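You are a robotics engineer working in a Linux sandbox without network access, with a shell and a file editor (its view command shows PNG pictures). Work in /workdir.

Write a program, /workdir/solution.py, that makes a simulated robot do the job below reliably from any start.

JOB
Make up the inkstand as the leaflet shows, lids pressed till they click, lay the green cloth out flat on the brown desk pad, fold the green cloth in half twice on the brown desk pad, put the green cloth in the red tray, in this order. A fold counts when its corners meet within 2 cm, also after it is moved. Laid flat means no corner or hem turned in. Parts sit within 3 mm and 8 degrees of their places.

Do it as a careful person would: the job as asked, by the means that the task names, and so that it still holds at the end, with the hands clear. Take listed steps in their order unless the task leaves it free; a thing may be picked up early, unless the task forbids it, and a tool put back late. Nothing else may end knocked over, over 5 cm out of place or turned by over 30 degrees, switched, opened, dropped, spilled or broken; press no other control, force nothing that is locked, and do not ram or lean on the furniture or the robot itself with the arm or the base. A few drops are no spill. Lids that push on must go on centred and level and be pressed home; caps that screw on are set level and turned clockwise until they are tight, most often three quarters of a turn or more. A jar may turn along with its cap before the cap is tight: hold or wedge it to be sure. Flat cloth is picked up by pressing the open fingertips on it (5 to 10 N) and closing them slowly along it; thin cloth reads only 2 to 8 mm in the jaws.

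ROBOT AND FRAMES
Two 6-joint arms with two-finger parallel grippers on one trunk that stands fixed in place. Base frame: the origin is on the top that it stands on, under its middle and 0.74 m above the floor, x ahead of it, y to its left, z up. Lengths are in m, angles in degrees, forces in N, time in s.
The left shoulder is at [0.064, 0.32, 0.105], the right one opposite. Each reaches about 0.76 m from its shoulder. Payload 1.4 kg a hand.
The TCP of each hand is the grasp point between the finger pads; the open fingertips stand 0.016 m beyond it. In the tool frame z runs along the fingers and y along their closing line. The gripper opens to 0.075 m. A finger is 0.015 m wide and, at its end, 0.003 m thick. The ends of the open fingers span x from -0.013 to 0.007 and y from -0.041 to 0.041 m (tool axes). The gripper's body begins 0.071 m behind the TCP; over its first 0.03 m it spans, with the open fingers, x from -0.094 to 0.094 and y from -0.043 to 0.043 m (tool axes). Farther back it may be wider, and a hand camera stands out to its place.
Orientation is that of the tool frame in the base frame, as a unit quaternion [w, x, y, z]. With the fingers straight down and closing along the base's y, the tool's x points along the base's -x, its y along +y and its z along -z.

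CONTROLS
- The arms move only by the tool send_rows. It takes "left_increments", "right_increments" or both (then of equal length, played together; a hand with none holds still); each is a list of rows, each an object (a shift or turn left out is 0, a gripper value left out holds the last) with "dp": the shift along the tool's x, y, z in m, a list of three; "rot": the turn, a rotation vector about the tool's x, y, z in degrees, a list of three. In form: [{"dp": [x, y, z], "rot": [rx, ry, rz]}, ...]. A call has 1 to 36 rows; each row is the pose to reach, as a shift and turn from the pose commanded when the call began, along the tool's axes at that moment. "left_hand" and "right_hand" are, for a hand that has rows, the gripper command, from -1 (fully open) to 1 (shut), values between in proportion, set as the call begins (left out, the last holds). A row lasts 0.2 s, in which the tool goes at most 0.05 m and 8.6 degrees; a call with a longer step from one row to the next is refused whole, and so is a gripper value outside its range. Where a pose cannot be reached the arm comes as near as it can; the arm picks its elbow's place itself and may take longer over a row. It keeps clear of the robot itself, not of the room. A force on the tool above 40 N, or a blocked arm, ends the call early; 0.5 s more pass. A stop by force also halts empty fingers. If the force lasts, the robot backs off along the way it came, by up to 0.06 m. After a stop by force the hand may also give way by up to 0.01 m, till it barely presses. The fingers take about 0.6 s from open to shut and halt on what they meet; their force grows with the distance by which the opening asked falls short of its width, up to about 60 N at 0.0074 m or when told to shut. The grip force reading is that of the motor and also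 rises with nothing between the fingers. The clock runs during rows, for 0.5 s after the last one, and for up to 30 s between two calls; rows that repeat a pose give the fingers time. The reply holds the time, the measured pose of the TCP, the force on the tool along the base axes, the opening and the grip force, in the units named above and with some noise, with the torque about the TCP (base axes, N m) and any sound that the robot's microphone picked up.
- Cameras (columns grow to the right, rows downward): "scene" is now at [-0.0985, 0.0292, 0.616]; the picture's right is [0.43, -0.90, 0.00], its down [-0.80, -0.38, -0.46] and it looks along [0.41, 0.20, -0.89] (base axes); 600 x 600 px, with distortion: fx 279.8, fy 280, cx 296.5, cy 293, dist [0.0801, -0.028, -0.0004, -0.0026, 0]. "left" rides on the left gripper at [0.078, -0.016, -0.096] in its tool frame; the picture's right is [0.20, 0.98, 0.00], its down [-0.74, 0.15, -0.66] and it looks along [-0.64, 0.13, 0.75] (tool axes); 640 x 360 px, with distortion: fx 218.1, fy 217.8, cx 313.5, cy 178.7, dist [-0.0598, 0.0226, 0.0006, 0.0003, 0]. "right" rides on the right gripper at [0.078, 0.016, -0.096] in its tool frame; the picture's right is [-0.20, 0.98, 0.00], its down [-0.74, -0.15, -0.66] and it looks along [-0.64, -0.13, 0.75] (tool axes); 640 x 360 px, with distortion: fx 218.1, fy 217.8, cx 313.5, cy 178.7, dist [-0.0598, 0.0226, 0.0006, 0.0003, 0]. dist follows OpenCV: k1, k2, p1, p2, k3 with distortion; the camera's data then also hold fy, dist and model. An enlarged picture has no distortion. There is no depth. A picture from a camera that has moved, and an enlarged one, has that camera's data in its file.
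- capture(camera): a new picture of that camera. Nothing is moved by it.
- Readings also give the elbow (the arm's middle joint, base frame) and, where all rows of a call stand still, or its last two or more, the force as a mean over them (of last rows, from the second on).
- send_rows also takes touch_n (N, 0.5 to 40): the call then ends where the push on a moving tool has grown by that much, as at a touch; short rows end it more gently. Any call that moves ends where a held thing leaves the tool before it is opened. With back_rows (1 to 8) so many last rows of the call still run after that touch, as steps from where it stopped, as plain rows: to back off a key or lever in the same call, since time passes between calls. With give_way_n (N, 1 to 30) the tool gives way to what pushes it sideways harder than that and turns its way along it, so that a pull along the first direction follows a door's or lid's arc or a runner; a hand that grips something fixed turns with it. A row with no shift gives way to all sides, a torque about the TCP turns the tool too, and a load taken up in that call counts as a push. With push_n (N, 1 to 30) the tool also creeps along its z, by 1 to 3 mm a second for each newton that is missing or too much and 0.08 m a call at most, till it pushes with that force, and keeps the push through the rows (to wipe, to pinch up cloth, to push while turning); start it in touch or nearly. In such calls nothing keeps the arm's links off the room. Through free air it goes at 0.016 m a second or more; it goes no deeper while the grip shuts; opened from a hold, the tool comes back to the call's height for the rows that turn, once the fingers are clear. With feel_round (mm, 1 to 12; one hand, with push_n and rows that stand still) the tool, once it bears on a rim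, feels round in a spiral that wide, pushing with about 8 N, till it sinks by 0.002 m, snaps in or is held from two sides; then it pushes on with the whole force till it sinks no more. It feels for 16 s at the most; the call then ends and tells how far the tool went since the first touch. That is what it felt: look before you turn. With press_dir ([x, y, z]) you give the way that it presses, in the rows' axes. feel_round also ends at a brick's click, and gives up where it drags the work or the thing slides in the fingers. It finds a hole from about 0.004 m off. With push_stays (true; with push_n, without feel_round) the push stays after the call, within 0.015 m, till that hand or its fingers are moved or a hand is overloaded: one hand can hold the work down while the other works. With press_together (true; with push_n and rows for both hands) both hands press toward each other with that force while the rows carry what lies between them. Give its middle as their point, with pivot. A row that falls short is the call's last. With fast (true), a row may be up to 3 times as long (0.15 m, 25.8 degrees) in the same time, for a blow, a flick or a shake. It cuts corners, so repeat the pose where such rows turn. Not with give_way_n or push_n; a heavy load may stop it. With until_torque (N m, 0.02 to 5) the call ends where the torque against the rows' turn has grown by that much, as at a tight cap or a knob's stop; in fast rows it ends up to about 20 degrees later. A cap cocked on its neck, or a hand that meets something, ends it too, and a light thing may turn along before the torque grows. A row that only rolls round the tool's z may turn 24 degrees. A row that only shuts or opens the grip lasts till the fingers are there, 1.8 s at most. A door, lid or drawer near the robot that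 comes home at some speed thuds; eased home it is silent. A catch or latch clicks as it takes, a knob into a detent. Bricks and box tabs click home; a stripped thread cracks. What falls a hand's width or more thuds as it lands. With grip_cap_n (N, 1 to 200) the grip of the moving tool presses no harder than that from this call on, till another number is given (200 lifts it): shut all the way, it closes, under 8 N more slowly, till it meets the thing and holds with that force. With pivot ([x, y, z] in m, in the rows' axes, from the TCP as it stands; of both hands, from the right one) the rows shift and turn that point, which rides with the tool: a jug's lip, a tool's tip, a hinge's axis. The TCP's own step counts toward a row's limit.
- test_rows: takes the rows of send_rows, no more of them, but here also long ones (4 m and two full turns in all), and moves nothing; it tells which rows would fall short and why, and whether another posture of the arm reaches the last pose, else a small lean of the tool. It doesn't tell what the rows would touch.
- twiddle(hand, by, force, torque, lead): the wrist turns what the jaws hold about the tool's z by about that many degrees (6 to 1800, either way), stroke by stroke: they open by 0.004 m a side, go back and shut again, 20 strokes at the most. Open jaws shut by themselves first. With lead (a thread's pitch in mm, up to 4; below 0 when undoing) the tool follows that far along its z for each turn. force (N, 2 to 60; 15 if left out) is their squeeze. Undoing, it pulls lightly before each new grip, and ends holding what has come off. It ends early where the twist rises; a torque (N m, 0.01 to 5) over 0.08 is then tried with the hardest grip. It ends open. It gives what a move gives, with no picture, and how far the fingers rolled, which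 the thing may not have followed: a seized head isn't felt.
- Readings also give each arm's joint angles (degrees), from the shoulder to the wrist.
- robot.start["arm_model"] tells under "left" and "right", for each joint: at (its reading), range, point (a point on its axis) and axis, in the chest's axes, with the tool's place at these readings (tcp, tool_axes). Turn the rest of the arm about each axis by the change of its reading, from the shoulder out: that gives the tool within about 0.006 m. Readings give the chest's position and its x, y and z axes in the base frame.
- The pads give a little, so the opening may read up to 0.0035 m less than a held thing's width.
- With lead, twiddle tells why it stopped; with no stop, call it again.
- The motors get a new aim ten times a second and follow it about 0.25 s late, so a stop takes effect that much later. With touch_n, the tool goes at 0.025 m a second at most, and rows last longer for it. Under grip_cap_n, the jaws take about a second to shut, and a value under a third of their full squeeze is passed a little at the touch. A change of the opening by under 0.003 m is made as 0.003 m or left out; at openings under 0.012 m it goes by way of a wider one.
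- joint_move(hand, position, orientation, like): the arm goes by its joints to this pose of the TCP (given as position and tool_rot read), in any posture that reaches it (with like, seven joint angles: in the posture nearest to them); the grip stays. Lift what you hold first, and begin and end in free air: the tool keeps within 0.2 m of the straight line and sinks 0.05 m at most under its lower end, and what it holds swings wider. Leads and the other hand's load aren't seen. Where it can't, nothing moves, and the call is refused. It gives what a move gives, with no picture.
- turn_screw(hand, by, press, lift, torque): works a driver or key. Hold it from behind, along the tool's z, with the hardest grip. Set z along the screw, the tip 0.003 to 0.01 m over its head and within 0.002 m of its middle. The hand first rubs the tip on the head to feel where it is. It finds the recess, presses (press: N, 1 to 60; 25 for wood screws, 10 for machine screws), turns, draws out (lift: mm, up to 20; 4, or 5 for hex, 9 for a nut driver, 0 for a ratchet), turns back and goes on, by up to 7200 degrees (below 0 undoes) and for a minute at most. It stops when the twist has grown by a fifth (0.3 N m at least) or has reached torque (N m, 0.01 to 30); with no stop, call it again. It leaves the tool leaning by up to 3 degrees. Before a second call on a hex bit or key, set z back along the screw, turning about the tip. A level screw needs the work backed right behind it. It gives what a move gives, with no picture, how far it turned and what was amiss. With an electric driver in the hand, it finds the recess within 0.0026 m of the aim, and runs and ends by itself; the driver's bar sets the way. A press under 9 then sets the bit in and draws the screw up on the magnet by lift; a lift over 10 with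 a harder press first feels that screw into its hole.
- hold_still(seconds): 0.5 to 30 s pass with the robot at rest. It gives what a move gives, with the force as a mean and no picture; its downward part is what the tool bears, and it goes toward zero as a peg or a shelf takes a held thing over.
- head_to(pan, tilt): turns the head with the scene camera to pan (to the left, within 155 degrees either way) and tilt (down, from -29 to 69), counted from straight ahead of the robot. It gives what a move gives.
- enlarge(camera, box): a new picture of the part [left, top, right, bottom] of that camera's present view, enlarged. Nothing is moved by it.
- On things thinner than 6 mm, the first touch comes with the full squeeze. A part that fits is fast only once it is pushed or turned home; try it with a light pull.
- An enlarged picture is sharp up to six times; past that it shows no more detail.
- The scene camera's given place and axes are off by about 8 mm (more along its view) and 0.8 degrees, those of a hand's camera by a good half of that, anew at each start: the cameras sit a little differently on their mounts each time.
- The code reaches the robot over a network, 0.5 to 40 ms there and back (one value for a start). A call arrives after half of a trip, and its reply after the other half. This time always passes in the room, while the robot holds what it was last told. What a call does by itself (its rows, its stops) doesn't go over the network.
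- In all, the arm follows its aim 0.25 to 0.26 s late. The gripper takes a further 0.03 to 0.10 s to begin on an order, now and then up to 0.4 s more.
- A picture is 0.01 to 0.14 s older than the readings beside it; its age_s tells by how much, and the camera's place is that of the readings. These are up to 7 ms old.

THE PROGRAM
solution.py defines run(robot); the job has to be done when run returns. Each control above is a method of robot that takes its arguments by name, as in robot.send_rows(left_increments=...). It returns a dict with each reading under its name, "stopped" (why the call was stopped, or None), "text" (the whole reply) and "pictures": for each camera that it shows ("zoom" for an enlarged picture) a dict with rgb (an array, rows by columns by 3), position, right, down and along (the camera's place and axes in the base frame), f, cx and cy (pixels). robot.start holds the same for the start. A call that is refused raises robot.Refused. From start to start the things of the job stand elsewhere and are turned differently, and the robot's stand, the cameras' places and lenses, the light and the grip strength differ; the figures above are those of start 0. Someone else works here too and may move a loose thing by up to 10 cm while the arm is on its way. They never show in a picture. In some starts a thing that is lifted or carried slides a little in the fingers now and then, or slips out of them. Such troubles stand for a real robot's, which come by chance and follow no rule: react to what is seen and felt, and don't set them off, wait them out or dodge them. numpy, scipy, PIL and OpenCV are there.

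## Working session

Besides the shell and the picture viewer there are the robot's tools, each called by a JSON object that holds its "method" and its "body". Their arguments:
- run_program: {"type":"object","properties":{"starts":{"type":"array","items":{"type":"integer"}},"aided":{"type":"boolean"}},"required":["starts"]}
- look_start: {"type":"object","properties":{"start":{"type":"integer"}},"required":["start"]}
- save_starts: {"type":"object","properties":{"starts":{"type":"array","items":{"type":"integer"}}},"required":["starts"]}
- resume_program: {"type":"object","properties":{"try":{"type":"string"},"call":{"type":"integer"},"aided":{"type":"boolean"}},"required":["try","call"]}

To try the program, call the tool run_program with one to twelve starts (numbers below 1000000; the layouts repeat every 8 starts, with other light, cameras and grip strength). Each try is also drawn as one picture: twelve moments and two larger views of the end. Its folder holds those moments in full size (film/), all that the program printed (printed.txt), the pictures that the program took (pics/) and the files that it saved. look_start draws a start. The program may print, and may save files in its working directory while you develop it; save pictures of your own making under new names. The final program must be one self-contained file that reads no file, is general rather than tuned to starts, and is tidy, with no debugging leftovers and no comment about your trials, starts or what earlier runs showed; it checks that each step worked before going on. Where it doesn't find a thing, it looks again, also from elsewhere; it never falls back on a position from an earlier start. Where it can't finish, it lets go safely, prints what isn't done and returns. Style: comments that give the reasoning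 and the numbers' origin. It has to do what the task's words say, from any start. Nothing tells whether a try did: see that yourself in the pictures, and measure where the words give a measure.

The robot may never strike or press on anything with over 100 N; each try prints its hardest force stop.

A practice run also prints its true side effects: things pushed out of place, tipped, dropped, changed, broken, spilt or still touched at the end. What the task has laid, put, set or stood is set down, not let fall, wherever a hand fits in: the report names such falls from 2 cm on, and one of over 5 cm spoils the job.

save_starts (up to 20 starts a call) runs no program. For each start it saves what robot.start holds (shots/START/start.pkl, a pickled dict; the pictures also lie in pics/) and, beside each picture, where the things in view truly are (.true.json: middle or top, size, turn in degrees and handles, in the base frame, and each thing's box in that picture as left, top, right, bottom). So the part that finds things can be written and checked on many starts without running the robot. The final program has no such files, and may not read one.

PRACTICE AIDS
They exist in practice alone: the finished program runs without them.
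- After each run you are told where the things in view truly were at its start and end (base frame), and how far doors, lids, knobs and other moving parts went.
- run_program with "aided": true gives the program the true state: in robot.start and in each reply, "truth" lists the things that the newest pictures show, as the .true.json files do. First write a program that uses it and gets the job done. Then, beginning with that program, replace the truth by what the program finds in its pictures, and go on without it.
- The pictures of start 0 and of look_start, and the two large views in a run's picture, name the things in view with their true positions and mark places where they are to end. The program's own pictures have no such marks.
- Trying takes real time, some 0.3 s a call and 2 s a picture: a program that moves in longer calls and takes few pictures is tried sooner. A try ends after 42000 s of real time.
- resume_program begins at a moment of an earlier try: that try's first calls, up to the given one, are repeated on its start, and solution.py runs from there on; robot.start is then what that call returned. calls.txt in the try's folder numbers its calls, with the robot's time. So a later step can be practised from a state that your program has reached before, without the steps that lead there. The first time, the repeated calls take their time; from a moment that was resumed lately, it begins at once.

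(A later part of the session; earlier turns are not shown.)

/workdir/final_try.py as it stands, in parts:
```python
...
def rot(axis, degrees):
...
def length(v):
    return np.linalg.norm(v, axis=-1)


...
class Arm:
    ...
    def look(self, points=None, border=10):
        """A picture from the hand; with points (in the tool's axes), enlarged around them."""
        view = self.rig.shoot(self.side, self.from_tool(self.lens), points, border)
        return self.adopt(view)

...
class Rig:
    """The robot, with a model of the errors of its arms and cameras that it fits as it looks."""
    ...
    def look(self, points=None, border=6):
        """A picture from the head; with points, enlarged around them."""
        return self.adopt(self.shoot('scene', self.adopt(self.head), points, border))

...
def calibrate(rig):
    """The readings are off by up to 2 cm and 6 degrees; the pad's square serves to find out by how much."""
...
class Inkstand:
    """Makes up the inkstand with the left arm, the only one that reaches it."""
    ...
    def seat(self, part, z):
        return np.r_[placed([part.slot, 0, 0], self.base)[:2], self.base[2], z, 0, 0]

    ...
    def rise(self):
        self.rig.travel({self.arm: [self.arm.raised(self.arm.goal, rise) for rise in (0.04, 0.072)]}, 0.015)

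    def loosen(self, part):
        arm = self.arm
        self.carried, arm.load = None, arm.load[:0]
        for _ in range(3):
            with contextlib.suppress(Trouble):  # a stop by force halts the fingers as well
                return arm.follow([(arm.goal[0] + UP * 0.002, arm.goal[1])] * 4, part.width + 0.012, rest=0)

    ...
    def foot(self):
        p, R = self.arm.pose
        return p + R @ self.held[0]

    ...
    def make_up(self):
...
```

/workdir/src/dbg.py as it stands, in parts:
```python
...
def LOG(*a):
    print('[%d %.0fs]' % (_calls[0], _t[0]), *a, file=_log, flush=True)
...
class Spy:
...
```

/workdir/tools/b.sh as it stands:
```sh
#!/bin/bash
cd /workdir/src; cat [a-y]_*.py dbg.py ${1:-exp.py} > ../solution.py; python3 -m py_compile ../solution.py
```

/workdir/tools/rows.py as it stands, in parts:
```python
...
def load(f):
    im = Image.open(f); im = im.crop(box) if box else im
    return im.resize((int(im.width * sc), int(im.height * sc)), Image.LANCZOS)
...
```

```bash
cd /workdir; cat src/f_ink.py
```

```text
# ------------------------------------------------------- inkstand: shapes

# All sizes were measured in calibrated pictures. The base's x runs along it, its rail is at +y.
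BASE_TOP, BASE_SIZE = 0.024, (0.236, 0.080)
BASE_OUTLINE = np.concatenate(
    [segment([-0.118, -0.04, BASE_TOP], [0.118, -0.04, BASE_TOP], 60), arc(0, 0, BASE_TOP, 0.0128, 24, 0, -360),
     segment([0.118, -0.04, BASE_TOP], [0.118, 0.02, BASE_TOP], 16),
     segment([-0.118, 0.02, BASE_TOP], [-0.118, -0.04, BASE_TOP], 16)]
    + [polygon(rectangle(x, 0, BASE_TOP, 0.0396, 0.0396)[::-1], 10) for x in (-0.048, 0.048)]
    + [arc(x, 0, BASE_TOP, 0.0108, 24, 0, -360) for x in (-0.098, 0.098)])
BASE_BALLS = np.concatenate([chain([-0.10, y, 0.02, 0.025], [0.10, y, 0.02, 0.025], 8) for y in (-0.02, 0.02)])
RAIL = np.r_[rectangle(0, 0.034, BASE_TOP, 0.236, 0.012), rectangle(0, 0.034, 0.033, 0.236, 0.012)]  # as red as a pen
PALE_WOOD = np.array([0.8, 0.7, -0.5])  # brighter and yellower than both the holes and the desk
HOLE_FLOOR, TRAY_FLOOR = 0.012, 0.005
WORK = Plan((0.0, 0.28), (0.44, 0.80), 0.002)  # the desk beside the left arm
# What sets a part off from its ground, as weights for the logarithms of red, green and blue.
TINTS = {'red': [1.0, -0.6, -0.4], 'blue': [-1.0, 0.1, 0.9], 'gold': [0.5, 0.5, -1.0],
         'copper': [1.0, -0.5, -0.5], 'steel': [0.0] * 3, 'glossy': [0.0] * 3}


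def colours(view):
    """How surely each pixel has each colour; the ramps lie between the hues measured on the things."""
    hue, bright = hues(view, 0.8), np.log(blur(view.rgb.max(-1), 0.8) + 3)
    grey = (length(hue) < 0.4) & (bright > np.median(bright))
    a, b = np.moveaxis(hue - (commonest(hue[grey], 0.04) if grey.any() else 0), -1, 0)
    bright -= np.percentile(bright, 70)

    def ramp(value, start, end):
        return np.clip((value - start) / (end - start), 0, 1).astype(np.float32)

    lit = ramp(bright, -1.7, -1.3)
    return {'red': ramp(a + b, 0.15, 0.35) * ramp(a, 0.15, 0.3) * lit, 'blue': ramp(b - a, 0.2, 0.35) * lit,
            'gold': ramp(-b - a, 0.25, 0.45) * lit, 'copper': ramp(a, 0.35, 0.48) * ramp(a + b, 0.45, 0.25) * lit,
            'dark': ramp(bright, -0.5, -1.0), 'steel': ramp(np.hypot(a, b), 0.35, 0.2) * ramp(bright, -0.6, -0.2)}


class Part:
    """A part of the inkstand: its shape (in mm), where it is and where it belongs.

    slot is its place along the base; host is the part that it goes on or in, if not the base.
    """

    def __init__(self, kind, colour, slot, host=None):
        self.kind, self.colour, self.slot, self.host = kind, colour, slot, host
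        self.name = '%s %s' % (colour, kind)
        self.where, self.stood, self.seated = None, None, False
        self.entry, self.home = BASE_TOP, HOLE_FLOOR  # heights of its foot on entering and when home
        self.edges = []  # inner edges that show besides its outline
        self.brass = lathe((1, 9))  # a neck or nib, which tells its ends apart; else a speck within
        # Each sign is a colour, whether it must or must not show, and the points where.
        if kind == 'inkwell':
            self.width, self.height, self.grasp = 0.038, 0.043, 0.017
            self.body = np.r_[rectangle(0, 0, 0, 0.0374, 0.0374), rectangle(0, 0, 0.0338, 0.0374, 0.0374)]
            self.brass = lathe((9.75, 34), (9.75, 41.3))
            self.edges = [('glossy', self.brass), ('glossy', lathe((6.9, 43.1)))]
            self.signs = [(colour, 1, lathe((16, 4), (16, 30))), (colour, 0, lathe((5, 41))), (colour, 0, lathe((42, 17)))]
        elif kind == 'lid':
            self.width, self.height, self.grasp = 0.028, 0.019, 0.0035
            self.body = lathe((13.9, 0), (13.9, 14.3), (11, 16.6), (6, 18.3), (1, 19))
            self.signs = [(colour, 1, lathe((11, 3), (11, 13), (4, 10))), (colour, 0, lathe((24, 9)))]
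            self.entry, self.home = HOLE_FLOOR + 0.043, HOLE_FLOOR + 0.034
        elif kind == 'socket':
            self.width, self.height, self.grasp = 0.020, 0.034, 0.017
            self.body = lathe((9.4, 0), (10, 3), (10, 34))
            self.edges = [('glossy', lathe((10, 34))), ('glossy', lathe((6, 34)))]
            self.signs = [(colour, 1, lathe((8.2, 34))), ('dark', 1, lathe((4, 34)))]
        elif kind == 'shaker':
            self.width, self.height, self.grasp = 0.024, 0.045, 0.021
            self.body = lathe((11.4, 0), (11.9, 2), (11.9, 40), (8.4, 44.8))
            self.signs = [(colour, 1, lathe((9, 4), (9, 22), (8, 40))), (colour, 0, lathe((22, 22)))]
        else:
            self.width, self.height, self.grasp = 0.012, 0.122, 0.062
            self.body = lathe((5.2, 26), (6, 45), (6, 95), (3.6, 119), (1.5, 121.6))
            self.brass = lathe((1, 0), (4.5, 26))
            self.signs = [(colour, 1, lathe((3, 45), (3, 70), (3, 95), (1, 115))), (colour, 0, lathe((16, 55), (14, 100)))]
            self.entry, self.home = HOLE_FLOOR + 0.034, HOLE_FLOOR + 0.006
        self.edges = [(colour, self.body)] + self.edges

    def balls(self, where=(0, 0, 0)):
        radius = min(self.width / 2, 0.009)
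        spots = rectangle(0, 0, 0, *[self.width - 2 * radius] * 2) * (1.1 if self.kind == 'inkwell' else 0.75)
        levels = np.linspace(radius, self.height - radius, 2 + int(self.height / 0.02))
        return np.c_[placed(np.concatenate([at(spots, z) for z in levels]), where), np.full(4 * len(levels), radius)]

    def grasp_at(self, where):
        return placed([0, 0, self.grasp], where)

    def likeness(self, view, shades, spots):
        """From 0 to 1, how much the picture looks as if the part stood on each of these spots."""
        score = 1.0
        for colour, wanted, points in self.signs:
            uv = view.project(spots[..., None, :] + points[::6])
            share = sample(shades[colour], uv) * view.inside(uv)
            score = score * (share.mean(-1) ** 2 if wanted else 1 - share.mean(-1))
        return score

    def fit(self, view, hidden, where, sd, frame=(np.zeros(3), np.eye(3))):
        """Lay the part's edges on a picture, starting from a place that is given in some frame."""
        def pixels(points, x):
            return view.project(placed(points, x) @ frame[1].T + frame[0])

        outline = np.concatenate([contour(body, pixels(body, where), 48) for _, body in self.edges])
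        tints = np.repeat([TINTS[colour] for colour, _ in self.edges], 48, 0)
        return EdgeFit(view, lambda x: pixels(outline, x), where, np.diag(np.square(sd)), tints, hidden, 0.3)

    def sightings(self, view, hidden):
        """Fits of parts like this one that stand in a picture; where it is expected, less proof will do."""
        shades = {colour: shade * (1 - hidden) for colour, shade in colours(view).items()}
        score, found = blur(self.likeness(view, shades, at(WORK.xy, TRAY_FLOOR)), 0.7), []
        square, lean = self.kind == 'inkwell', 2.5 if self.kind == 'pen' else 0.01  # pens have play in their holes
        sd = np.array([0.002, 0.002, 10 if square else 0.01, 0.0002, lean, lean])
        for _ in range(3):
            spot, sure = WORK.xy[np.unravel_index(score.argmax(), score.shape)], score.max()
            if sure < 0.08:
                break
            score[length(WORK.xy - spot) < 0.025] = 0
            fit = max((self.fit(view, hidden, [*spot, yaw, TRAY_FLOOR, 0, 0], sd)
                       for yaw in ((0, 30, 60) if square else (0,))), key=lambda fit: fit.count)
            fit = self.fit(view, hidden, fit.x, sd * 0.5)
            expected = self.where is not None and length(self.where[:2] - fit.x[:2]) < 0.01
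            if fit.share + sure < 1.0: LOG('   sight', self.name, fit.x[:3], 'sure %.2f share %.2f' % (sure, fit.share), expected, ERR(self, fit.x))
            if fit.share + sure > (0.6 if expected else 0.9) and fit.found.mean() > (0.35 if expected else 0.5):
                found.append(fit)
        return found

    def lying(self, x):
        """The place of the part on its side, from its middle (x, y, z) and the heading and slope toward its top."""
        tilts = (90 - x[4]) * toward(x[3] + 90)
        foot = x[:3] - turn([*tilts, 0]) @ self.body.mean(0)
        return np.r_[foot[:2], x[3], foot[2], tilts]

    def find_fallen(self, sights):
        """The place on its side in which the part best fills its colours in all these (view, hidden)."""
        sights = [(view, {colour: (shade - 0.3) * (1 - hidden) for colour, shade in colours(view).items()})
                  for view, hidden in sights]
        body = self.body[::1 + len(self.body) // 60]
        halo = body + 0.008 * unit(body * [1, 1, 0]) + 0.008 * np.sign(body - body.mean(0)) * UP

        def score(x):
            total = 0.0
            for view, votes in sights:
                filled, brass, near = (silhouette(view, placed(points, self.lying(x))) for points in (body, self.brass[::4], halo))
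                pixels = (votes[self.colour][filled].sum() + 2 * votes['gold'][brass & ~filled].sum()
                          - votes[self.colour][near & ~filled].clip(0).sum())
                total += pixels * ((x[:3] - view.p) @ view.R[:, 2] / view.f[0]) ** 2
            return total / (self.width * self.height)

        cells = np.stack([at(WORK.xy, self.width / 2 + z) for z in np.arange(0, 0.035, 0.005)])
        votes = sum(sample(votes[self.colour] - blur(votes[self.colour], 25), uv) * view.inside(uv)
                    for view, votes in sights for uv in [view.project(cells)])
        middle = cells[largest(votes > 0.6 * votes.max(), votes)].mean(0)
        rng, found = np.random.default_rng(0), []
        way = max(range(0, 180, 10), key=lambda way: score(np.r_[middle, way, 0]))
        for x in (np.r_[middle, way, 0], np.r_[middle, way + 180, 0]):
            best = score(x)
            for scale in np.geomspace(1, 0.1, 250):
                tried = x + scale * rng.normal(size=5) * [0.005, 0.005, 0.004, 8, 5]
                best, x = max((best, x), (score(tried), tried), key=lambda option: option[0])
            found.append((best, x))
        LOG('fallen', self.name, [(round(float(best), 2), x) for best, x in found])
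        best, x = max(found, key=lambda option: option[0])
        if best < 0.5:
            raise Trouble('the %s is not to be found' % self.name)
        return self.lying(x)
```

```bash
cd /workdir && grep -h "placed .* pen" runs/107_*/log.txt runs/101_*/log.txt | cut -c1-120; ls runs/107_start81 | grep -v "^d[0-9]\|mark_"
```

```text
[201 321s] placed red pen share 1.00 z 0.0213 [1. 0.] off [3. 1. 0.] tilt 0
[221 354s] placed blue pen share 0.48 z 0.0220 [-2. -3.] off [-2.  3.  0.] tilt 4
[200 314s] placed red pen share 1.00 z 0.0209 [1. 0.] off [-1.  1.  0.] tilt 1
[219 345s] placed blue pen share 0.48 z 0.0193 [-1. -1.] off [-0. -0.  0.] tilt 2
[200 315s] placed red pen share 0.96 z 0.0229 [1. 3.] off [2. 1. 0.] tilt 2
[219 347s] placed blue pen share 0.52 z 0.0232 [-2.  0.] off [0. 3. 0.] tilt 5
[203 322s] placed red pen share 0.98 z 0.0226 [ 3. -1.] off [-2. -2.  0.] tilt 3
[222 353s] placed blue pen share 0.54 z 0.0174 [-0. -0.] off [ 2. -1.  0.] tilt 0
[199 318s] placed red pen share 0.98 z 0.0210 [2. 1.] off [-1. -0.  0.] tilt 0
[218 350s] placed blue pen share 0.75 z 0.0197 [-1. -3.] off [-2. -1.  0.] tilt 4
[210 327s] placed red pen share 0.96 z 0.0227 [3. 3.] off [ 1. -2.  0.] tilt 3
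[229 359s] placed blue pen share 0.58 z 0.0189 [-3.  1.] off [ 2. -1.  0.] tilt 0
[201 313s] placed red pen share 0.96 z 0.0220 [0. 1.] off [-1.  1.  0.] tilt 0
[220 344s] placed blue pen share 0.69 z 0.0197 [-0. -0.] off [2. 0. 0.] tilt 2
[206 327s] placed red pen share 0.98 z 0.0233 [2. 0.] off [ 1. -0.  0.] tilt 0
[225 358s] placed blue pen share 0.81 z 0.0196 [-2. -3.] off [-2.  1.  0.] tilt 4
[229 368s] placed red pen share 0.62 z 0.0159 [0. 1.] off [  14. -197.    0.] tilt 0
[249 403s] placed blue pen share 0.71 z 0.0261 [ 2. -3.] off [ 0. -1.  0.] tilt 0
[201 318s] placed red pen share 0.98 z 0.0216 [3. 2.] off [ 1. -2.  0.] tilt 4
[220 350s] placed blue pen share 0.50 z 0.0225 [-1. -0.] off [-0.  3.  0.] tilt 5
[212 345s] placed red pen share 1.00 z 0.0227 [1. 1.] off [1. 1. 0.] tilt 0
[231 376s] placed blue pen share 0.48 z 0.0197 [-2. -1.] off [0. 2. 0.] tilt 3
[202 319s] placed red pen share 0.94 z 0.0217 [2. 3.] off [ 2. -1.  0.] tilt 2
[221 350s] placed blue pen share 0.54 z 0.0181 [ 0. -1.] off [ 2. -0.  0.] tilt 0
[205 329s] placed red pen share 1.00 z 0.0206 [1. 0.] off [0. 1. 0.] tilt 0
[225 363s] placed blue pen share 0.77 z 0.0207 [-3. -2.] off [-2.  2.  0.] tilt 5
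[208 332s] placed red pen share 1.00 z 0.0208 [2. 2.] off [ 0. -0.  0.] tilt 1
[227 363s] placed blue pen share 0.65 z 0.0194 [-2.  1.] off [ 1. -1.  0.] tilt 1
[212 334s] placed red pen share 0.98 z 0.0213 [1. 1.] off [0. 1. 0.] tilt 0
[231 366s] placed blue pen share 0.48 z 0.0208 [-3. -1.] off [0. 3. 0.] tilt 5
[212 340s] placed red pen share 1.00 z 0.0215 [2. 1.] off [1. 1. 0.] tilt 0
[231 372s] placed blue pen share 0.71 z 0.0227 [-3. -1.] off [-1.  3.  0.] tilt 5
[202 318s] placed red pen share 0.96 z 0.0202 [ 5. -0.] off [ 1. -3.  0.] tilt 5
[222 351s] placed blue pen share 0.56 z 0.0166 [-1. -0.] off [ 0. -0.  0.] tilt 1
[210 348s] placed red pen share 0.94 z 0.0208 [1. 1.] off [1. 0. 0.] tilt 0
[230 382s] placed blue pen share 0.75 z 0.0249 [-1. -0.] off [-0.  3.  0.] tilt 3
[210 330s] placed red pen share 0.94 z 0.0210 [4. 3.] off [ 1. -3.  0.] tilt 5
[229 361s] placed blue pen share 0.58 z 0.0208 [-2. -3.] off [-1.  2.  0.] tilt 4
[201 318s] placed red pen share 0.98 z 0.0216 [3. 2.] off [ 0. -2.  0.] tilt 3
[220 350s] placed blue pen share 0.69 z 0.0220 [-3. -0.] off [-1.  2.  0.] tilt 4
[199 315s] placed red pen share 0.94 z 0.0225 [1. 2.] off [2. 0. 0.] tilt 1
[218 347s] placed blue pen share 0.75 z 0.0224 [-3. -0.] off [-0.  4.  0.] tilt 5
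[199 308s] placed red pen share 1.00 z 0.0216 [1. 0.] off [0. 1. 0.] tilt 0
[218 340s] placed blue pen share 0.56 z 0.0210 [-3. -2.] off [0. 3. 0.] tilt 5
[201 322s] placed red pen share 0.96 z 0.0219 [3. 1.] off [ 1. -1.  0.] tilt 3
[220 353s] placed blue pen share 0.73 z 0.0195 [-1.  1.] off [2. 0. 0.] tilt 0
calls.txt
film
film.png
log.txt
pics
printed.txt
solution.py
```

```bash
cd /workdir && python3 - <<'E'
import json,glob
for f in sorted(glob.glob('shots/1/pics/*true.json'))[:1]+sorted(glob.glob('shots/1/pics/*scene*true.json'))[:1]:
    d=json.load(open(f)); d=d if isinstance(d,list) else d.get('things',d)
    for t in d:
        if 'pen' in t['name']: print(t)
E
cat src/exp_ink.txt; cat src/c_rig.py
```

```text
{'name': 'pen socket', 'centre': [0.374, 0.513, 0.022], 'size': [0.02, 0.02, 0.034], 'yaw': 83.0, 'tilt': 0, 'foot_top_z': [0.005, 0.039]}
{'name': 'desk pen', 'centre': [0.346, 0.465, 0.066], 'size': [0.012, 0.012, 0.122], 'yaw': 83.0, 'tilt': 0, 'foot_top_z': [0.005, 0.127], 'box': [124, 291, 135, 306]}
{'name': 'pen socket', 'centre': [0.26, 0.527, 0.022], 'size': [0.02, 0.02, 0.034], 'yaw': 83.0, 'tilt': 0, 'foot_top_z': [0.005, 0.039]}
{'name': 'desk pen', 'centre': [0.273, 0.477, 0.066], 'size': [0.012, 0.012, 0.122], 'yaw': 82.0, 'tilt': 5, 'foot_top_z': [0.004, 0.127], 'box': [114, 276, 121, 283]}
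{'name': 'pen socket', 'centre': [0.374, 0.513, 0.022], 'size': [0.02, 0.02, 0.034], 'yaw': 83.0, 'tilt': 0, 'foot_top_z': [0.005, 0.039], 'box': [201, 203, 211, 217]}
{'name': 'desk pen', 'centre': [0.346, 0.465, 0.066], 'size': [0.012, 0.012, 0.122], 'yaw': 83.0, 'tilt': 0, 'foot_top_z': [0.005, 0.127], 'box': [203, 191, 216, 220]}
{'name': 'pen socket', 'centre': [0.26, 0.527, 0.022], 'size': [0.02, 0.02, 0.034], 'yaw': 83.0, 'tilt': 0, 'foot_top_z': [0.005, 0.039], 'box': [172, 230, 185, 244]}
{'name': 'desk pen', 'centre': [0.273, 0.477, 0.066], 'size': [0.012, 0.012, 0.122], 'yaw': 82.0, 'tilt': 5, 'foot_top_z': [0.004, 0.127], 'box': [180, 209, 199, 238]}
def main(robot):
    rig = Rig(Spy(robot)); L, R = rig.left, rig.right
    rig.turn_head(30, 60); learn_pad(rig)
    rig.model.observe(['pad'], lambda x: (x - [0.2, 0.215, 0]) / [1e-4, 1e-4, 0.01])
    L.swing([0.10, 0.56, 0.26], down(165, 35, -25)); SAVE('leaf', L.look().rgb)
    L.swing([0.16, 0.58, 0.20], down(70, 30))
    L.swing([0.36, 0.33, 0.20], down(0, 25))
    L.swing([0.32, 0.31, 0.05], down(0)); LOG(learn_fingertips(L))
    for p, o in [([0.33, 0.28, 0.13], (-85, 0)), ([0.18, 0.10, 0.15], (-100, 10)), ([0.31, 0.12, 0.14], (-45, 5)), ([0.31, 0.30, 0.16], (30, 0))]:
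        L.swing(p, down(*o)); learn_from(L, [PAD_MARK])
    ink = Inkstand(rig); ink.survey(ink.parts)
    rig.model.add('base', ink.base[:3], [0.005, 0.005, 1.5])
    for u, z, yaw, pitch in [(0.0, 0.09, -60, 0), (0.02, 0.08, 0, 0), (-0.01, 0.10, 50, 0), (0.08, 0.09, 0, 12)]:
        L.go(placed([u, 0, z], ink.base), down(L.outward(ink.base) + yaw, pitch)); learn_from(L, [BASE_MARK])
    ink.base = np.r_[rig.model['base'], 0, 0, 0]
    ink.make_up()
# ------------------------------------------------------------------- arms

FULL_OPENING = 0.076  # m of opening for a gripper command of -1; the jaws stop at 0.075
TIP = 0.016           # the fingertips stand this far beyond the TCP
TOE, HEEL = 0.006, -0.008  # the flat end of a finger along the tool's x, felt by pressing it down aslant
# Each start has its own errors. The arm: six joint offsets and the sag of three joints (degrees)
# and a shift of the whole (m). A camera: turn (degrees) and shift (m) on its mount, and its lens.
ARM_SD = [1.2, 1.0, 1.0, 3.0, 3.0, 3.0, 0.7, 1.2, 1.2, 0.012, 0.012, 0.006]
HAND_CAMERA_SD = [0.5] * 3 + [0.006] * 3 + [0.006] * 3
HEAD_CAMERA_SD = [0.9] * 3 + [0.010] * 3 + [0.006] * 3
PLAY_SD = [0.08, 0.08, 0.08, 0.2, 0.2, 0.2]  # degrees; backlash, different after every move
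TIPS = np.array([0.004, 0.0, TIP])  # the point between the very ends of the fingers
BACK = -0.025  # the hands stay ahead of this x; behind the left arm stands the leaflet
EASEL = rot('y', -30)[:, 0]  # the way it faces; it leans back so far that the elbow may reach over its foot
POLE = np.r_[[[0, 0, 0.02, 0.055]], chain([0, 0, 0.06, 0.036], [-0.16, 0, 0.58, 0.036], 16)]  # bears the head
FOOT_PLATE = np.concatenate([chain([x, 0.205, 0, 0.012], [x, 0.395, 0, 0.012], 12) for x in (0.035, 0.06, 0.082)])  # the left arm's


def over(tips, R):
    """The pose that puts the fingertips at this point."""
    return np.asarray(tips, float) - R @ TIPS, R


def between(a, b, share):
    return a[0] + (b[0] - a[0]) * share, a[1] @ turn(turn_of(a[1].T @ b[1]) * share)


def rows_for(a, b, step):
    """Rows needed between two poses; 7 degrees a row stay under the limit of 8.6."""
    return max(1, int(np.ceil(max(length(b[0] - a[0]) / step, length(turn_of(a[1].T @ b[1])) / 7))))


def true_joints(q, errors):
    """Joint angles as they truly are, from those read. A joint sags as its load reaches out."""
    upper, fore, hand = np.radians([q[1], q[1] + q[2] - ELBOW_STRAIGHT, q[1] + q[2] + q[3]])
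    hand_out = np.sin(hand) * np.sin(np.radians(q[4]))
    fore_out = np.sin(fore) - 1 + 0.3 * hand_out
    sag = errors[6:9] * [np.sin(upper) - 0.3 + 0.7 * fore_out, fore_out, hand_out]
    return q + errors[:6] + np.r_[0, sag, 0, 0]


class Posture:
    """An arm in some pose, and its room to each limit: 1 or more is comfortable, at 0 it is met.

    The robot keeps clear of itself by its readings, so that part is judged by them too.
    """

    def __init__(self, arm, pose, opening=None):
        self.pose, read = pose, arm.as_read(pose)
        shape = hand_balls(arm.side, arm.opening if opening is None else opening)
        hand, links, (upper, fore) = carried(shape, pose), link_balls(arm.side, *pose), link_balls(arm.side, *read)
        self.balls = np.concatenate([hand, *links])
        self.as_read = np.r_[carried(shape, read), upper, fore]
        q, short = inverse(arm.side, *read), length(arm.truly(read)[0] - pose[0])
        joints = np.r_[np.minimum(q - RANGES[:, 0], RANGES[:, 1] - q), q[2] - ELBOW_STRAIGHT - 10 - 1000 * short]
        bulky, laden = hand[hand[:, 3] > 0.015], np.r_[hand, links[1], carried(arm.load, pose)]
        desk, leaflet = (bulky[:, 2] - bulky[:, 3]).min(), (hand[:, 0] - hand[:, 3]).min() - BACK
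        things = min([gap(laden, balls) for balls in arm.rig.obstacles.values()] + [desk, leaflet])
        elbow = (links[0][-1, :3] - [BACK, 0, 0]) @ EASEL - links[0][-1, 3] if arm.side == 'left' else 1
        self.room = np.r_[joints / 8, gap(self.as_read[:len(shape)], np.r_[upper, POLE]) / 0.015, things / 0.01, elbow / 0.012]

    def apart(self, other):
        """Room to the other arm; the balls may fall short of its true shape by 10 mm."""
        return min(gap(self.balls, other.balls) / 0.018, gap(self.as_read, other.as_read) / 0.022)


class Arm:
    """One arm. All poses that go in and out are true ones; only aim and read are the motors'."""

    def __init__(self, rig, side):
        self.rig, self.side = rig, side
        start = rig.robot.start
        self.take_readings(start)
        self.aim, self.opening = self.read, self.width
        self.load = np.zeros((0, 4))  # balls that fill what it holds, in the tool's axes
        self.yaw, self.tilt = 0.0, (0, 0, 0)  # how it last stood on the cloth
        self.inner = 0  # the side, along the tool's y, of the finger that lies under scooped cloth
        model, camera = start['arm_model'][side], View(start['pictures'][side])
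        R = Rotation.from_matrix(np.array(model['tool_axes']).T).as_matrix()
        self.mount = (R.T @ (camera.p - self.read[0]), R.T @ camera.R)
        self.lens = camera.moved(*self.mount)  # the whole picture, in the tool's axes
        self.unknowns = [side + ' arm', side + ' camera']
        rig.model.add(self.unknowns[0], 0.0, ARM_SD)
        rig.model.add(self.unknowns[1], 0.0, HAND_CAMERA_SD)

    def take_readings(self, reply):
        w, x, y, z = reply[self.side + '_tool_rot']
        self.read = (np.array(reply[self.side + '_position'], float), Rotation.from_quat([x, y, z, w]).as_matrix())
        self.width = reply[self.side + '_width']; self.SQ = reply[self.side + '_finger_force']
        self.force = np.array(reply[self.side + '_ft_force'], float)

    def truly(self, pose):
        errors = self.rig.model[self.unknowns[0]]
        p, R = forward(self.side, true_joints(inverse(self.side, *pose), errors))
        return p + errors[9:], R

    def as_read(self, pose):
        errors = self.rig.model[self.unknowns[0]]
        wanted = inverse(self.side, pose[0] - errors[9:], pose[1])
        q = wanted
        for _ in range(3):
            q = q + wanted - true_joints(q, errors)
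        return forward(self.side, q)

    @property
    def pose(self):
        return self.truly(self.read)

    @property
    def goal(self):
        return self.truly(self.aim)

    @property
    def tips(self):
        p, R = self.pose
        return p + R @ TIPS

    @property
    def spot(self):
        p, R = self.goal
        return p + sole(R)

    @property
    def other(self):
        return self.rig.right if self is self.rig.left else self.rig.left

    def outward(self, point):
        return heading(np.asarray(point)[:2] - FOOT[self.side][:2])

    @property
    def posture(self):
        return Posture(self, self.goal)

    def ease(self, pose, other=None, opening=None):
        posture = Posture(self, pose, opening)
        return min(posture.room.min(), posture.apart(other) if other else np.inf)

    def lean(self, tips, yaw, pitch=0):
        """The pose for the fingertips at this point that leans in or out no more than it must."""
        out = self.outward(tips)
        wanted = down(np.clip(wrap(yaw - out), -105, 105), pitch)
        tried = []
        for tilt in sorted(range(-60, 101, 3), key=abs):
            pose = over(tips, rot('z', out) @ rot('y', -tilt) @ wanted)
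            tried.append((self.ease(pose), pose))
            if tried[-1][0] >= 1:
                break
        return max(tried, key=lambda option: option[0])[1]

    def raised(self, pose, rise):
        """A pose this much higher. The wrist cannot keep the fingers down up there, so they may lean out."""
        tips, out = pose[0] + pose[1] @ TIPS + rise * UP, self.outward(pose[0])
        for tilt in range(0, 60, 2):
            high = over(tips, rot('z', out) @ rot('y', -tilt) @ rot('z', -out) @ pose[1])
            if inverse(self.side, *self.as_read(high))[3] < RANGES[3, 1] - 4:
                break
        return high

    def line(self, p, R=None, step=0.03, start=None):
        start = start or self.goal
        end = (np.asarray(p, float), start[1] if R is None else R)
        n = rows_for(start, end, step)
        return [between(start, end, k / n) for k in range(1, n + 1)]

    def sweep(self, p, R, step=0.035, start=None):
        """Poses on the way along which all joints turn evenly, so that none meets its limit."""
        a, b = (inverse(self.side, *self.as_read(pose)) for pose in (start or self.goal, (np.asarray(p, float), R)))
        n = 2
        while True:
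            poses = [forward(self.side, a + (b - a) * k / n) for k in range(n + 1)]
            worst = max(max(length(u[0] - v[0]) / step, length(turn_of(u[1].T @ v[1])) / 7)
                        for u, v in zip(poses, poses[1:]))
            if worst <= 1:
                return [self.truly(pose) for pose in poses[1:]]
            n = max(n + 1, int(n * worst))

    def way(self, p, R, start=None):
        """A clear way through free air: one sweep, or else two by the shortest of many detours."""
        ends, other = [start or self.goal, (np.asarray(p, float), R)], self.other.posture
        a, b = (inverse(self.side, *self.as_read(pose)) for pose in ends)
        least = min(1.0, *(self.ease(pose, other) for pose in ends)) - 0.15
        lowest = min((p + R @ TIPS)[2] for p, R in ends) - 0.015

        def clear(q):
            pose = self.truly(forward(self.side, q))
            return (pose[0] + pose[1] @ TIPS)[2] > lowest and self.ease(pose, other) > least

        def open_between(a, b):
            return all(map(clear, np.linspace(a, b, 2 + int(np.abs(b - a).max() / 2.5))))

        if open_between(a, b):
            return self.sweep(*ends[1], start=ends[0])
        rng = np.random.default_rng(0)
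        detours = a + (b - a) * rng.random((600, 6)) + rng.normal(size=(600, 6)) * np.linspace(5, 45, 600)[:, None]
        for q in sorted(detours, key=lambda q: length(q - a) + length(q - b)):
            if (RANGES[:, 0] < q).all() and (q < RANGES[:, 1]).all() and open_between(q, a) and open_between(q, b):
                first = self.sweep(*self.truly(forward(self.side, q)), start=ends[0])
                return first + self.sweep(*ends[1], start=first[-1])
        raise Trouble('the %s arm finds no clear way' % self.side)

    def go(self, p, R, **options):
        return self.follow(self.way(p, R), **options)

    def follow(self, poses, opening=None, **options):
        return self.rig.play({self: poses}, {} if opening is None else {self: opening}, **options)

    def move(self, p, R=None, step=0.03, **options):
        return self.follow(self.line(p, R, step), **options)

    def swing(self, p, R, **options):
        return self.follow(self.sweep(p, R), **options)

    def grip(self, opening, rows=3, **options):
        return self.follow([self.goal] * rows, opening, rest=0, **options)

    def camera(self, view, x):
        """The view as it truly is, given x: the errors of arm and camera and the joints' play."""
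        p, R = forward(self.side, true_joints(view.joints, x[:12]) + x[21:27])
        p = p + x[9:12]
        seen = view.moved(p + R @ (self.mount[0] + x[15:18]), R @ turn(x[12:15]) @ self.mount[1], x[18:21])
        seen.tool = (p, R)
        return seen

    def from_tool(self, view, x=None):
        """The view in the tool's axes."""
        x = self.rig.model[self.unknowns[1]] if x is None else x
        return view.moved(self.mount[0] + x[3:6], turn(x[:3]) @ self.mount[1], x[6:9])

    def look(self, points=None, border=10):
        """A picture from the hand; with points (in the tool's axes), enlarged around them."""
        view = self.rig.shoot(self.side, self.from_tool(self.lens), points, border)
        return self.adopt(view)

    def adopt(self, view):
        R = view.R @ self.mount[1].T
        view.joints, view.width = inverse(self.side, view.p - R @ self.mount[0], R), self.width
        return self.camera(view, np.r_[self.rig.model.belief(self.unknowns)[0], np.zeros(6)])

    def fingers_in(self, view, grow=0.002):
        """An image that is 1 where the gripper hides the view (hulls measured in its pictures)."""
        mask, local = np.zeros(view.rgb.shape[:2], np.float32), self.from_tool(view)
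        finger = np.array([[0.007, 0, 0.017], [0.007, 0.004, 0.017], [0.0, 0, 0.017], [0.009, 0.008, -0.006],
                           [0.009, 0.027, -0.052], [0.009, 0, -0.052], [-0.035, 0, -0.045], [-0.08, 0, -0.07],
                           [-0.03, 0.03, -0.08], [-0.015, 0, -0.012]])
        hulls = [(finger + [0, view.width / 2, 0]) * [1, s, 1] for s in (-1, 1)]
        hulls.append(np.array([[x, y, z] for y in (-0.07, 0.07) for x, z in ((-0.095, -0.066), (0.0, -0.11))]))
        for hull in hulls:
            corners = cv2.convexHull(np.round(np.clip(local.project(hull), -9999, 9999)).astype(np.int32))
            cv2.fillConvexPoly(mask, corners, 1.0)
            cv2.polylines(mask, [corners], True, 1.0, 1 + int(2 * grow * view.f[0] / 0.12))
        return mask


class Rig:
    """The robot, with a model of the errors of its arms and cameras that it fits as it looks."""

    def __init__(self, robot):
        self.robot, self.model, self.obstacles, self.clicked = robot, Estimate(), {}, False
        self.pad_colour, self.brink, self.rehearsing = None, None, False
        self.model.add('head camera', 0.0, HEAD_CAMERA_SD)
        self.left, self.right = Arm(self, 'left'), Arm(self, 'right')
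        self.arms = (self.right, self.left)
        self.head = View(robot.start['pictures']['scene'])

    def play(self, paths, openings=None, rest=2, free=True, **options):
        """Move the arms along their lists of poses, together.

        rest rows let the lagging arms arrive. free says that the move ends touching nothing.
        """
        n = max(len(path) for path in paths.values()) + rest
        paths = {arm: [arm.as_read(pose) for pose in path] for arm, path in paths.items()}
        paths = {arm: path + path[-1:] * (n - len(path)) for arm, path in paths.items()}
        for arm, opening in (openings or {}).items():
            arm.opening = opening
            options[arm.side + '_hand'] = float(np.clip(1 - 2 * opening / FULL_OPENING, -1, 1))
        if self.rehearsing:
            for arm, path in paths.items():
                arm.aim, arm.read, arm.width = path[-1], path[-1], max(arm.opening, 2 * EMPTY)
            return
        done = 0
        while done < n:
            # A call takes 36 rows, and a turn is told without ambiguity up to half a circle.
            count = 1
            while done + count < n and count < 36 and all(
                    length(turn_of(arm.aim[1].T @ path[done + count][1])) < 165 for arm, path in paths.items()):
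                count += 1
            rows = {arm.side + '_increments': [{'dp': (arm.aim[1].T @ (p - arm.aim[0])).tolist(),
                                                'rot': turn_of(arm.aim[1].T @ R).tolist()}
                                               for p, R in path[done:done + count]] for arm, path in paths.items()}
            try:
                reply = self.robot.send_rows(**rows, **options)
            except self.robot.Refused as refusal:
                raise Trouble(str(refusal)) from refusal
            done += count
            short = np.array(re.findall(r'short by ([\d.]+) m and ([\d.]+) deg', reply['text']) or [[9, 9]], float)
            reply['cut'] = bool(reply['stopped']) or ('out of reach' in reply['text'] and (short > [0.004, 6]).any())
            self.clicked |= any(sound in line for line in reply['text'].splitlines() if line.startswith('heard')
                                for sound in ('snap', 'click'))
            for arm in (self.left, self.right):
                arm.take_readings(reply)
            for arm, path in paths.items():
                arm.aim = path[done - 1]
                # Stops and pushes shift the commanded pose unseen; at rest it is the pose read.
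                astray = length(arm.aim[0] - arm.read[0]) > 0.002 or length(turn_of(arm.aim[1].T @ arm.read[1])) > 0.8
                if reply['cut'] or 'push_n' in options or (free and rest and done == n and astray):
                    arm.aim = arm.read
            if reply['cut']:
                raise Trouble(reply['stopped'] or 'a pose was out of reach')

    def can_do(self, action):
        """Whether the arms have room for all moves of an action, which is only thought through."""
        states, self.rehearsing = [dict(vars(arm)) for arm in self.arms], True
        try:
            action()
            return True
        except Trouble:
            return False
        finally:
            self.rehearsing = False
            for arm, state in zip(self.arms, states):
                vars(arm).update(state)

    def travel(self, stations, step=0.025, **options):
        """Take the arms through their lists of poses, reaching each station at the same moment."""
        paths = {arm: [arm.goal] for arm in stations}
        for poses in zip(*stations.values()):
            n = max(rows_for(path[-1], pose, step) for path, pose in zip(paths.values(), poses))
            for path, pose in zip(paths.values(), poses):
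                path += [between(path[-1], pose, k / n) for k in range(1, n + 1)]
        both = [list(map(Posture, self.arms, poses))
                for poses in zip(*(paths.get(arm, itertools.repeat(arm.goal)) for arm in self.arms))]
        room = [right.apart(left) for right, left in both]
        if min(room) < min(0.15, room[0] - 0.1):
            raise Trouble('the arms would meet')
        if self.rehearsing and (min(room) < 0.45 or min(each.room.min() for pair in both for each in pair) < 0.2):
            raise Trouble('the arms would have too little room to spare')
        return self.play({arm: path[1:] for arm, path in paths.items()}, **options)

    def shoot(self, camera, whole, points, border):
        if points is None:
            return View(self.robot.capture(camera=camera)['pictures'][camera])
        uv = whole.project(points).reshape(-1, 2)
        low, high = np.clip(uv.min(0) - border, 0, whole.size), np.clip(uv.max(0) + border, 0, whole.size)
        half = whole.size / 2 * max(((high - low) / whole.size).max(), 1 / 6)  # sharp up to six times
        middle = np.clip((low + high) / 2, half, whole.size - half)
        box = np.round(np.r_[middle - half, middle + half]).astype(int).tolist()
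        return View(self.robot.enlarge(camera=camera, box=box)['pictures']['zoom'])

    def turn_head(self, pan, tilt):
        self.robot.head_to(pan=pan, tilt=tilt)
        self.head = self.shoot('scene', self.head, None, 0)

    def head_camera(self, view, x):
        p, R = view.given
        return view.moved(p + R @ x[3:6], R @ turn(x[:3]), x[6:9])

    def look(self, points=None, border=6):
        """A picture from the head; with points, enlarged around them."""
        return self.adopt(self.shoot('scene', self.adopt(self.head), points, border))

    def adopt(self, view):
        view.given = (view.p, view.R)
        return self.head_camera(view, self.model['head camera'])




def push(arm, poses, force, opening=None, **options):
    return arm.follow(poses, opening, rest=0, push_n=force, press_dir=(arm.aim[1].T @ -UP).tolist(), **options)


def press(arm, force, rows=4):
    """Creep down until the hand bears with this force; it goes on pressing afterwards."""
    for _ in range(6):
        before = arm.tips[2]
        push(arm, [arm.goal] * rows, force)
        if before - arm.tips[2] < 0.0015:
            return
```

```bash
cd /workdir && cat > src/exp_pen.txt <<'E'
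def PEN(I, part, tag):
    I.arm.look(); seat = I.seat(part, 0)
    ps, ss = TRUTH['desk pen'], TRUTH['pen socket']
    p, s = (min(ts, key=lambda t: length(np.array(t['centre'][:2]) - seat[:2])) for ts in (ps, ss))
    d = (np.array(p['centre']) - s['centre']) * 1000
    (P, R) = I.arm.pose; ax = R @ I.held[1][:, 2]; B = rot('z', I.yaw)
    LOG('PEN', part.colour, tag, (d @ B).round(1), 'tilt', p['tilt'], 'believed foot', ((I.foot() - s['centre']) @ B * 1000).round(1), 'axis', np.degrees(ax @ B)[:2].round(1), 'pitch', I.pitch, 'F', I.arm.force)
_steer, _release = Inkstand.steer, Inkstand.release
def steer(self, part, points):
    _steer(self, part, points)
    if part.kind == 'pen': PEN(self, part, 'steered')
def release(self, part):
    if part.kind == 'pen': PEN(self, part, 'pressed')
    self.loosen(part)
    if part.kind == 'pen': PEN(self, part, 'loose  ')
    self.rise()
    if part.kind == 'pen': PEN(self, part, 'left   ')
Inkstand.steer, Inkstand.release = steer, release
_lp = leaflet_parts
def leaflet_parts():
    return [p for p in _lp() if p.kind in ('pen', 'socket')]
def main(robot):
    rig = Rig(Spy(robot)); calibrate(rig); Inkstand(rig).make_up()
E
tools/b.sh exp_pen.txt
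```

```text
(no output)
```

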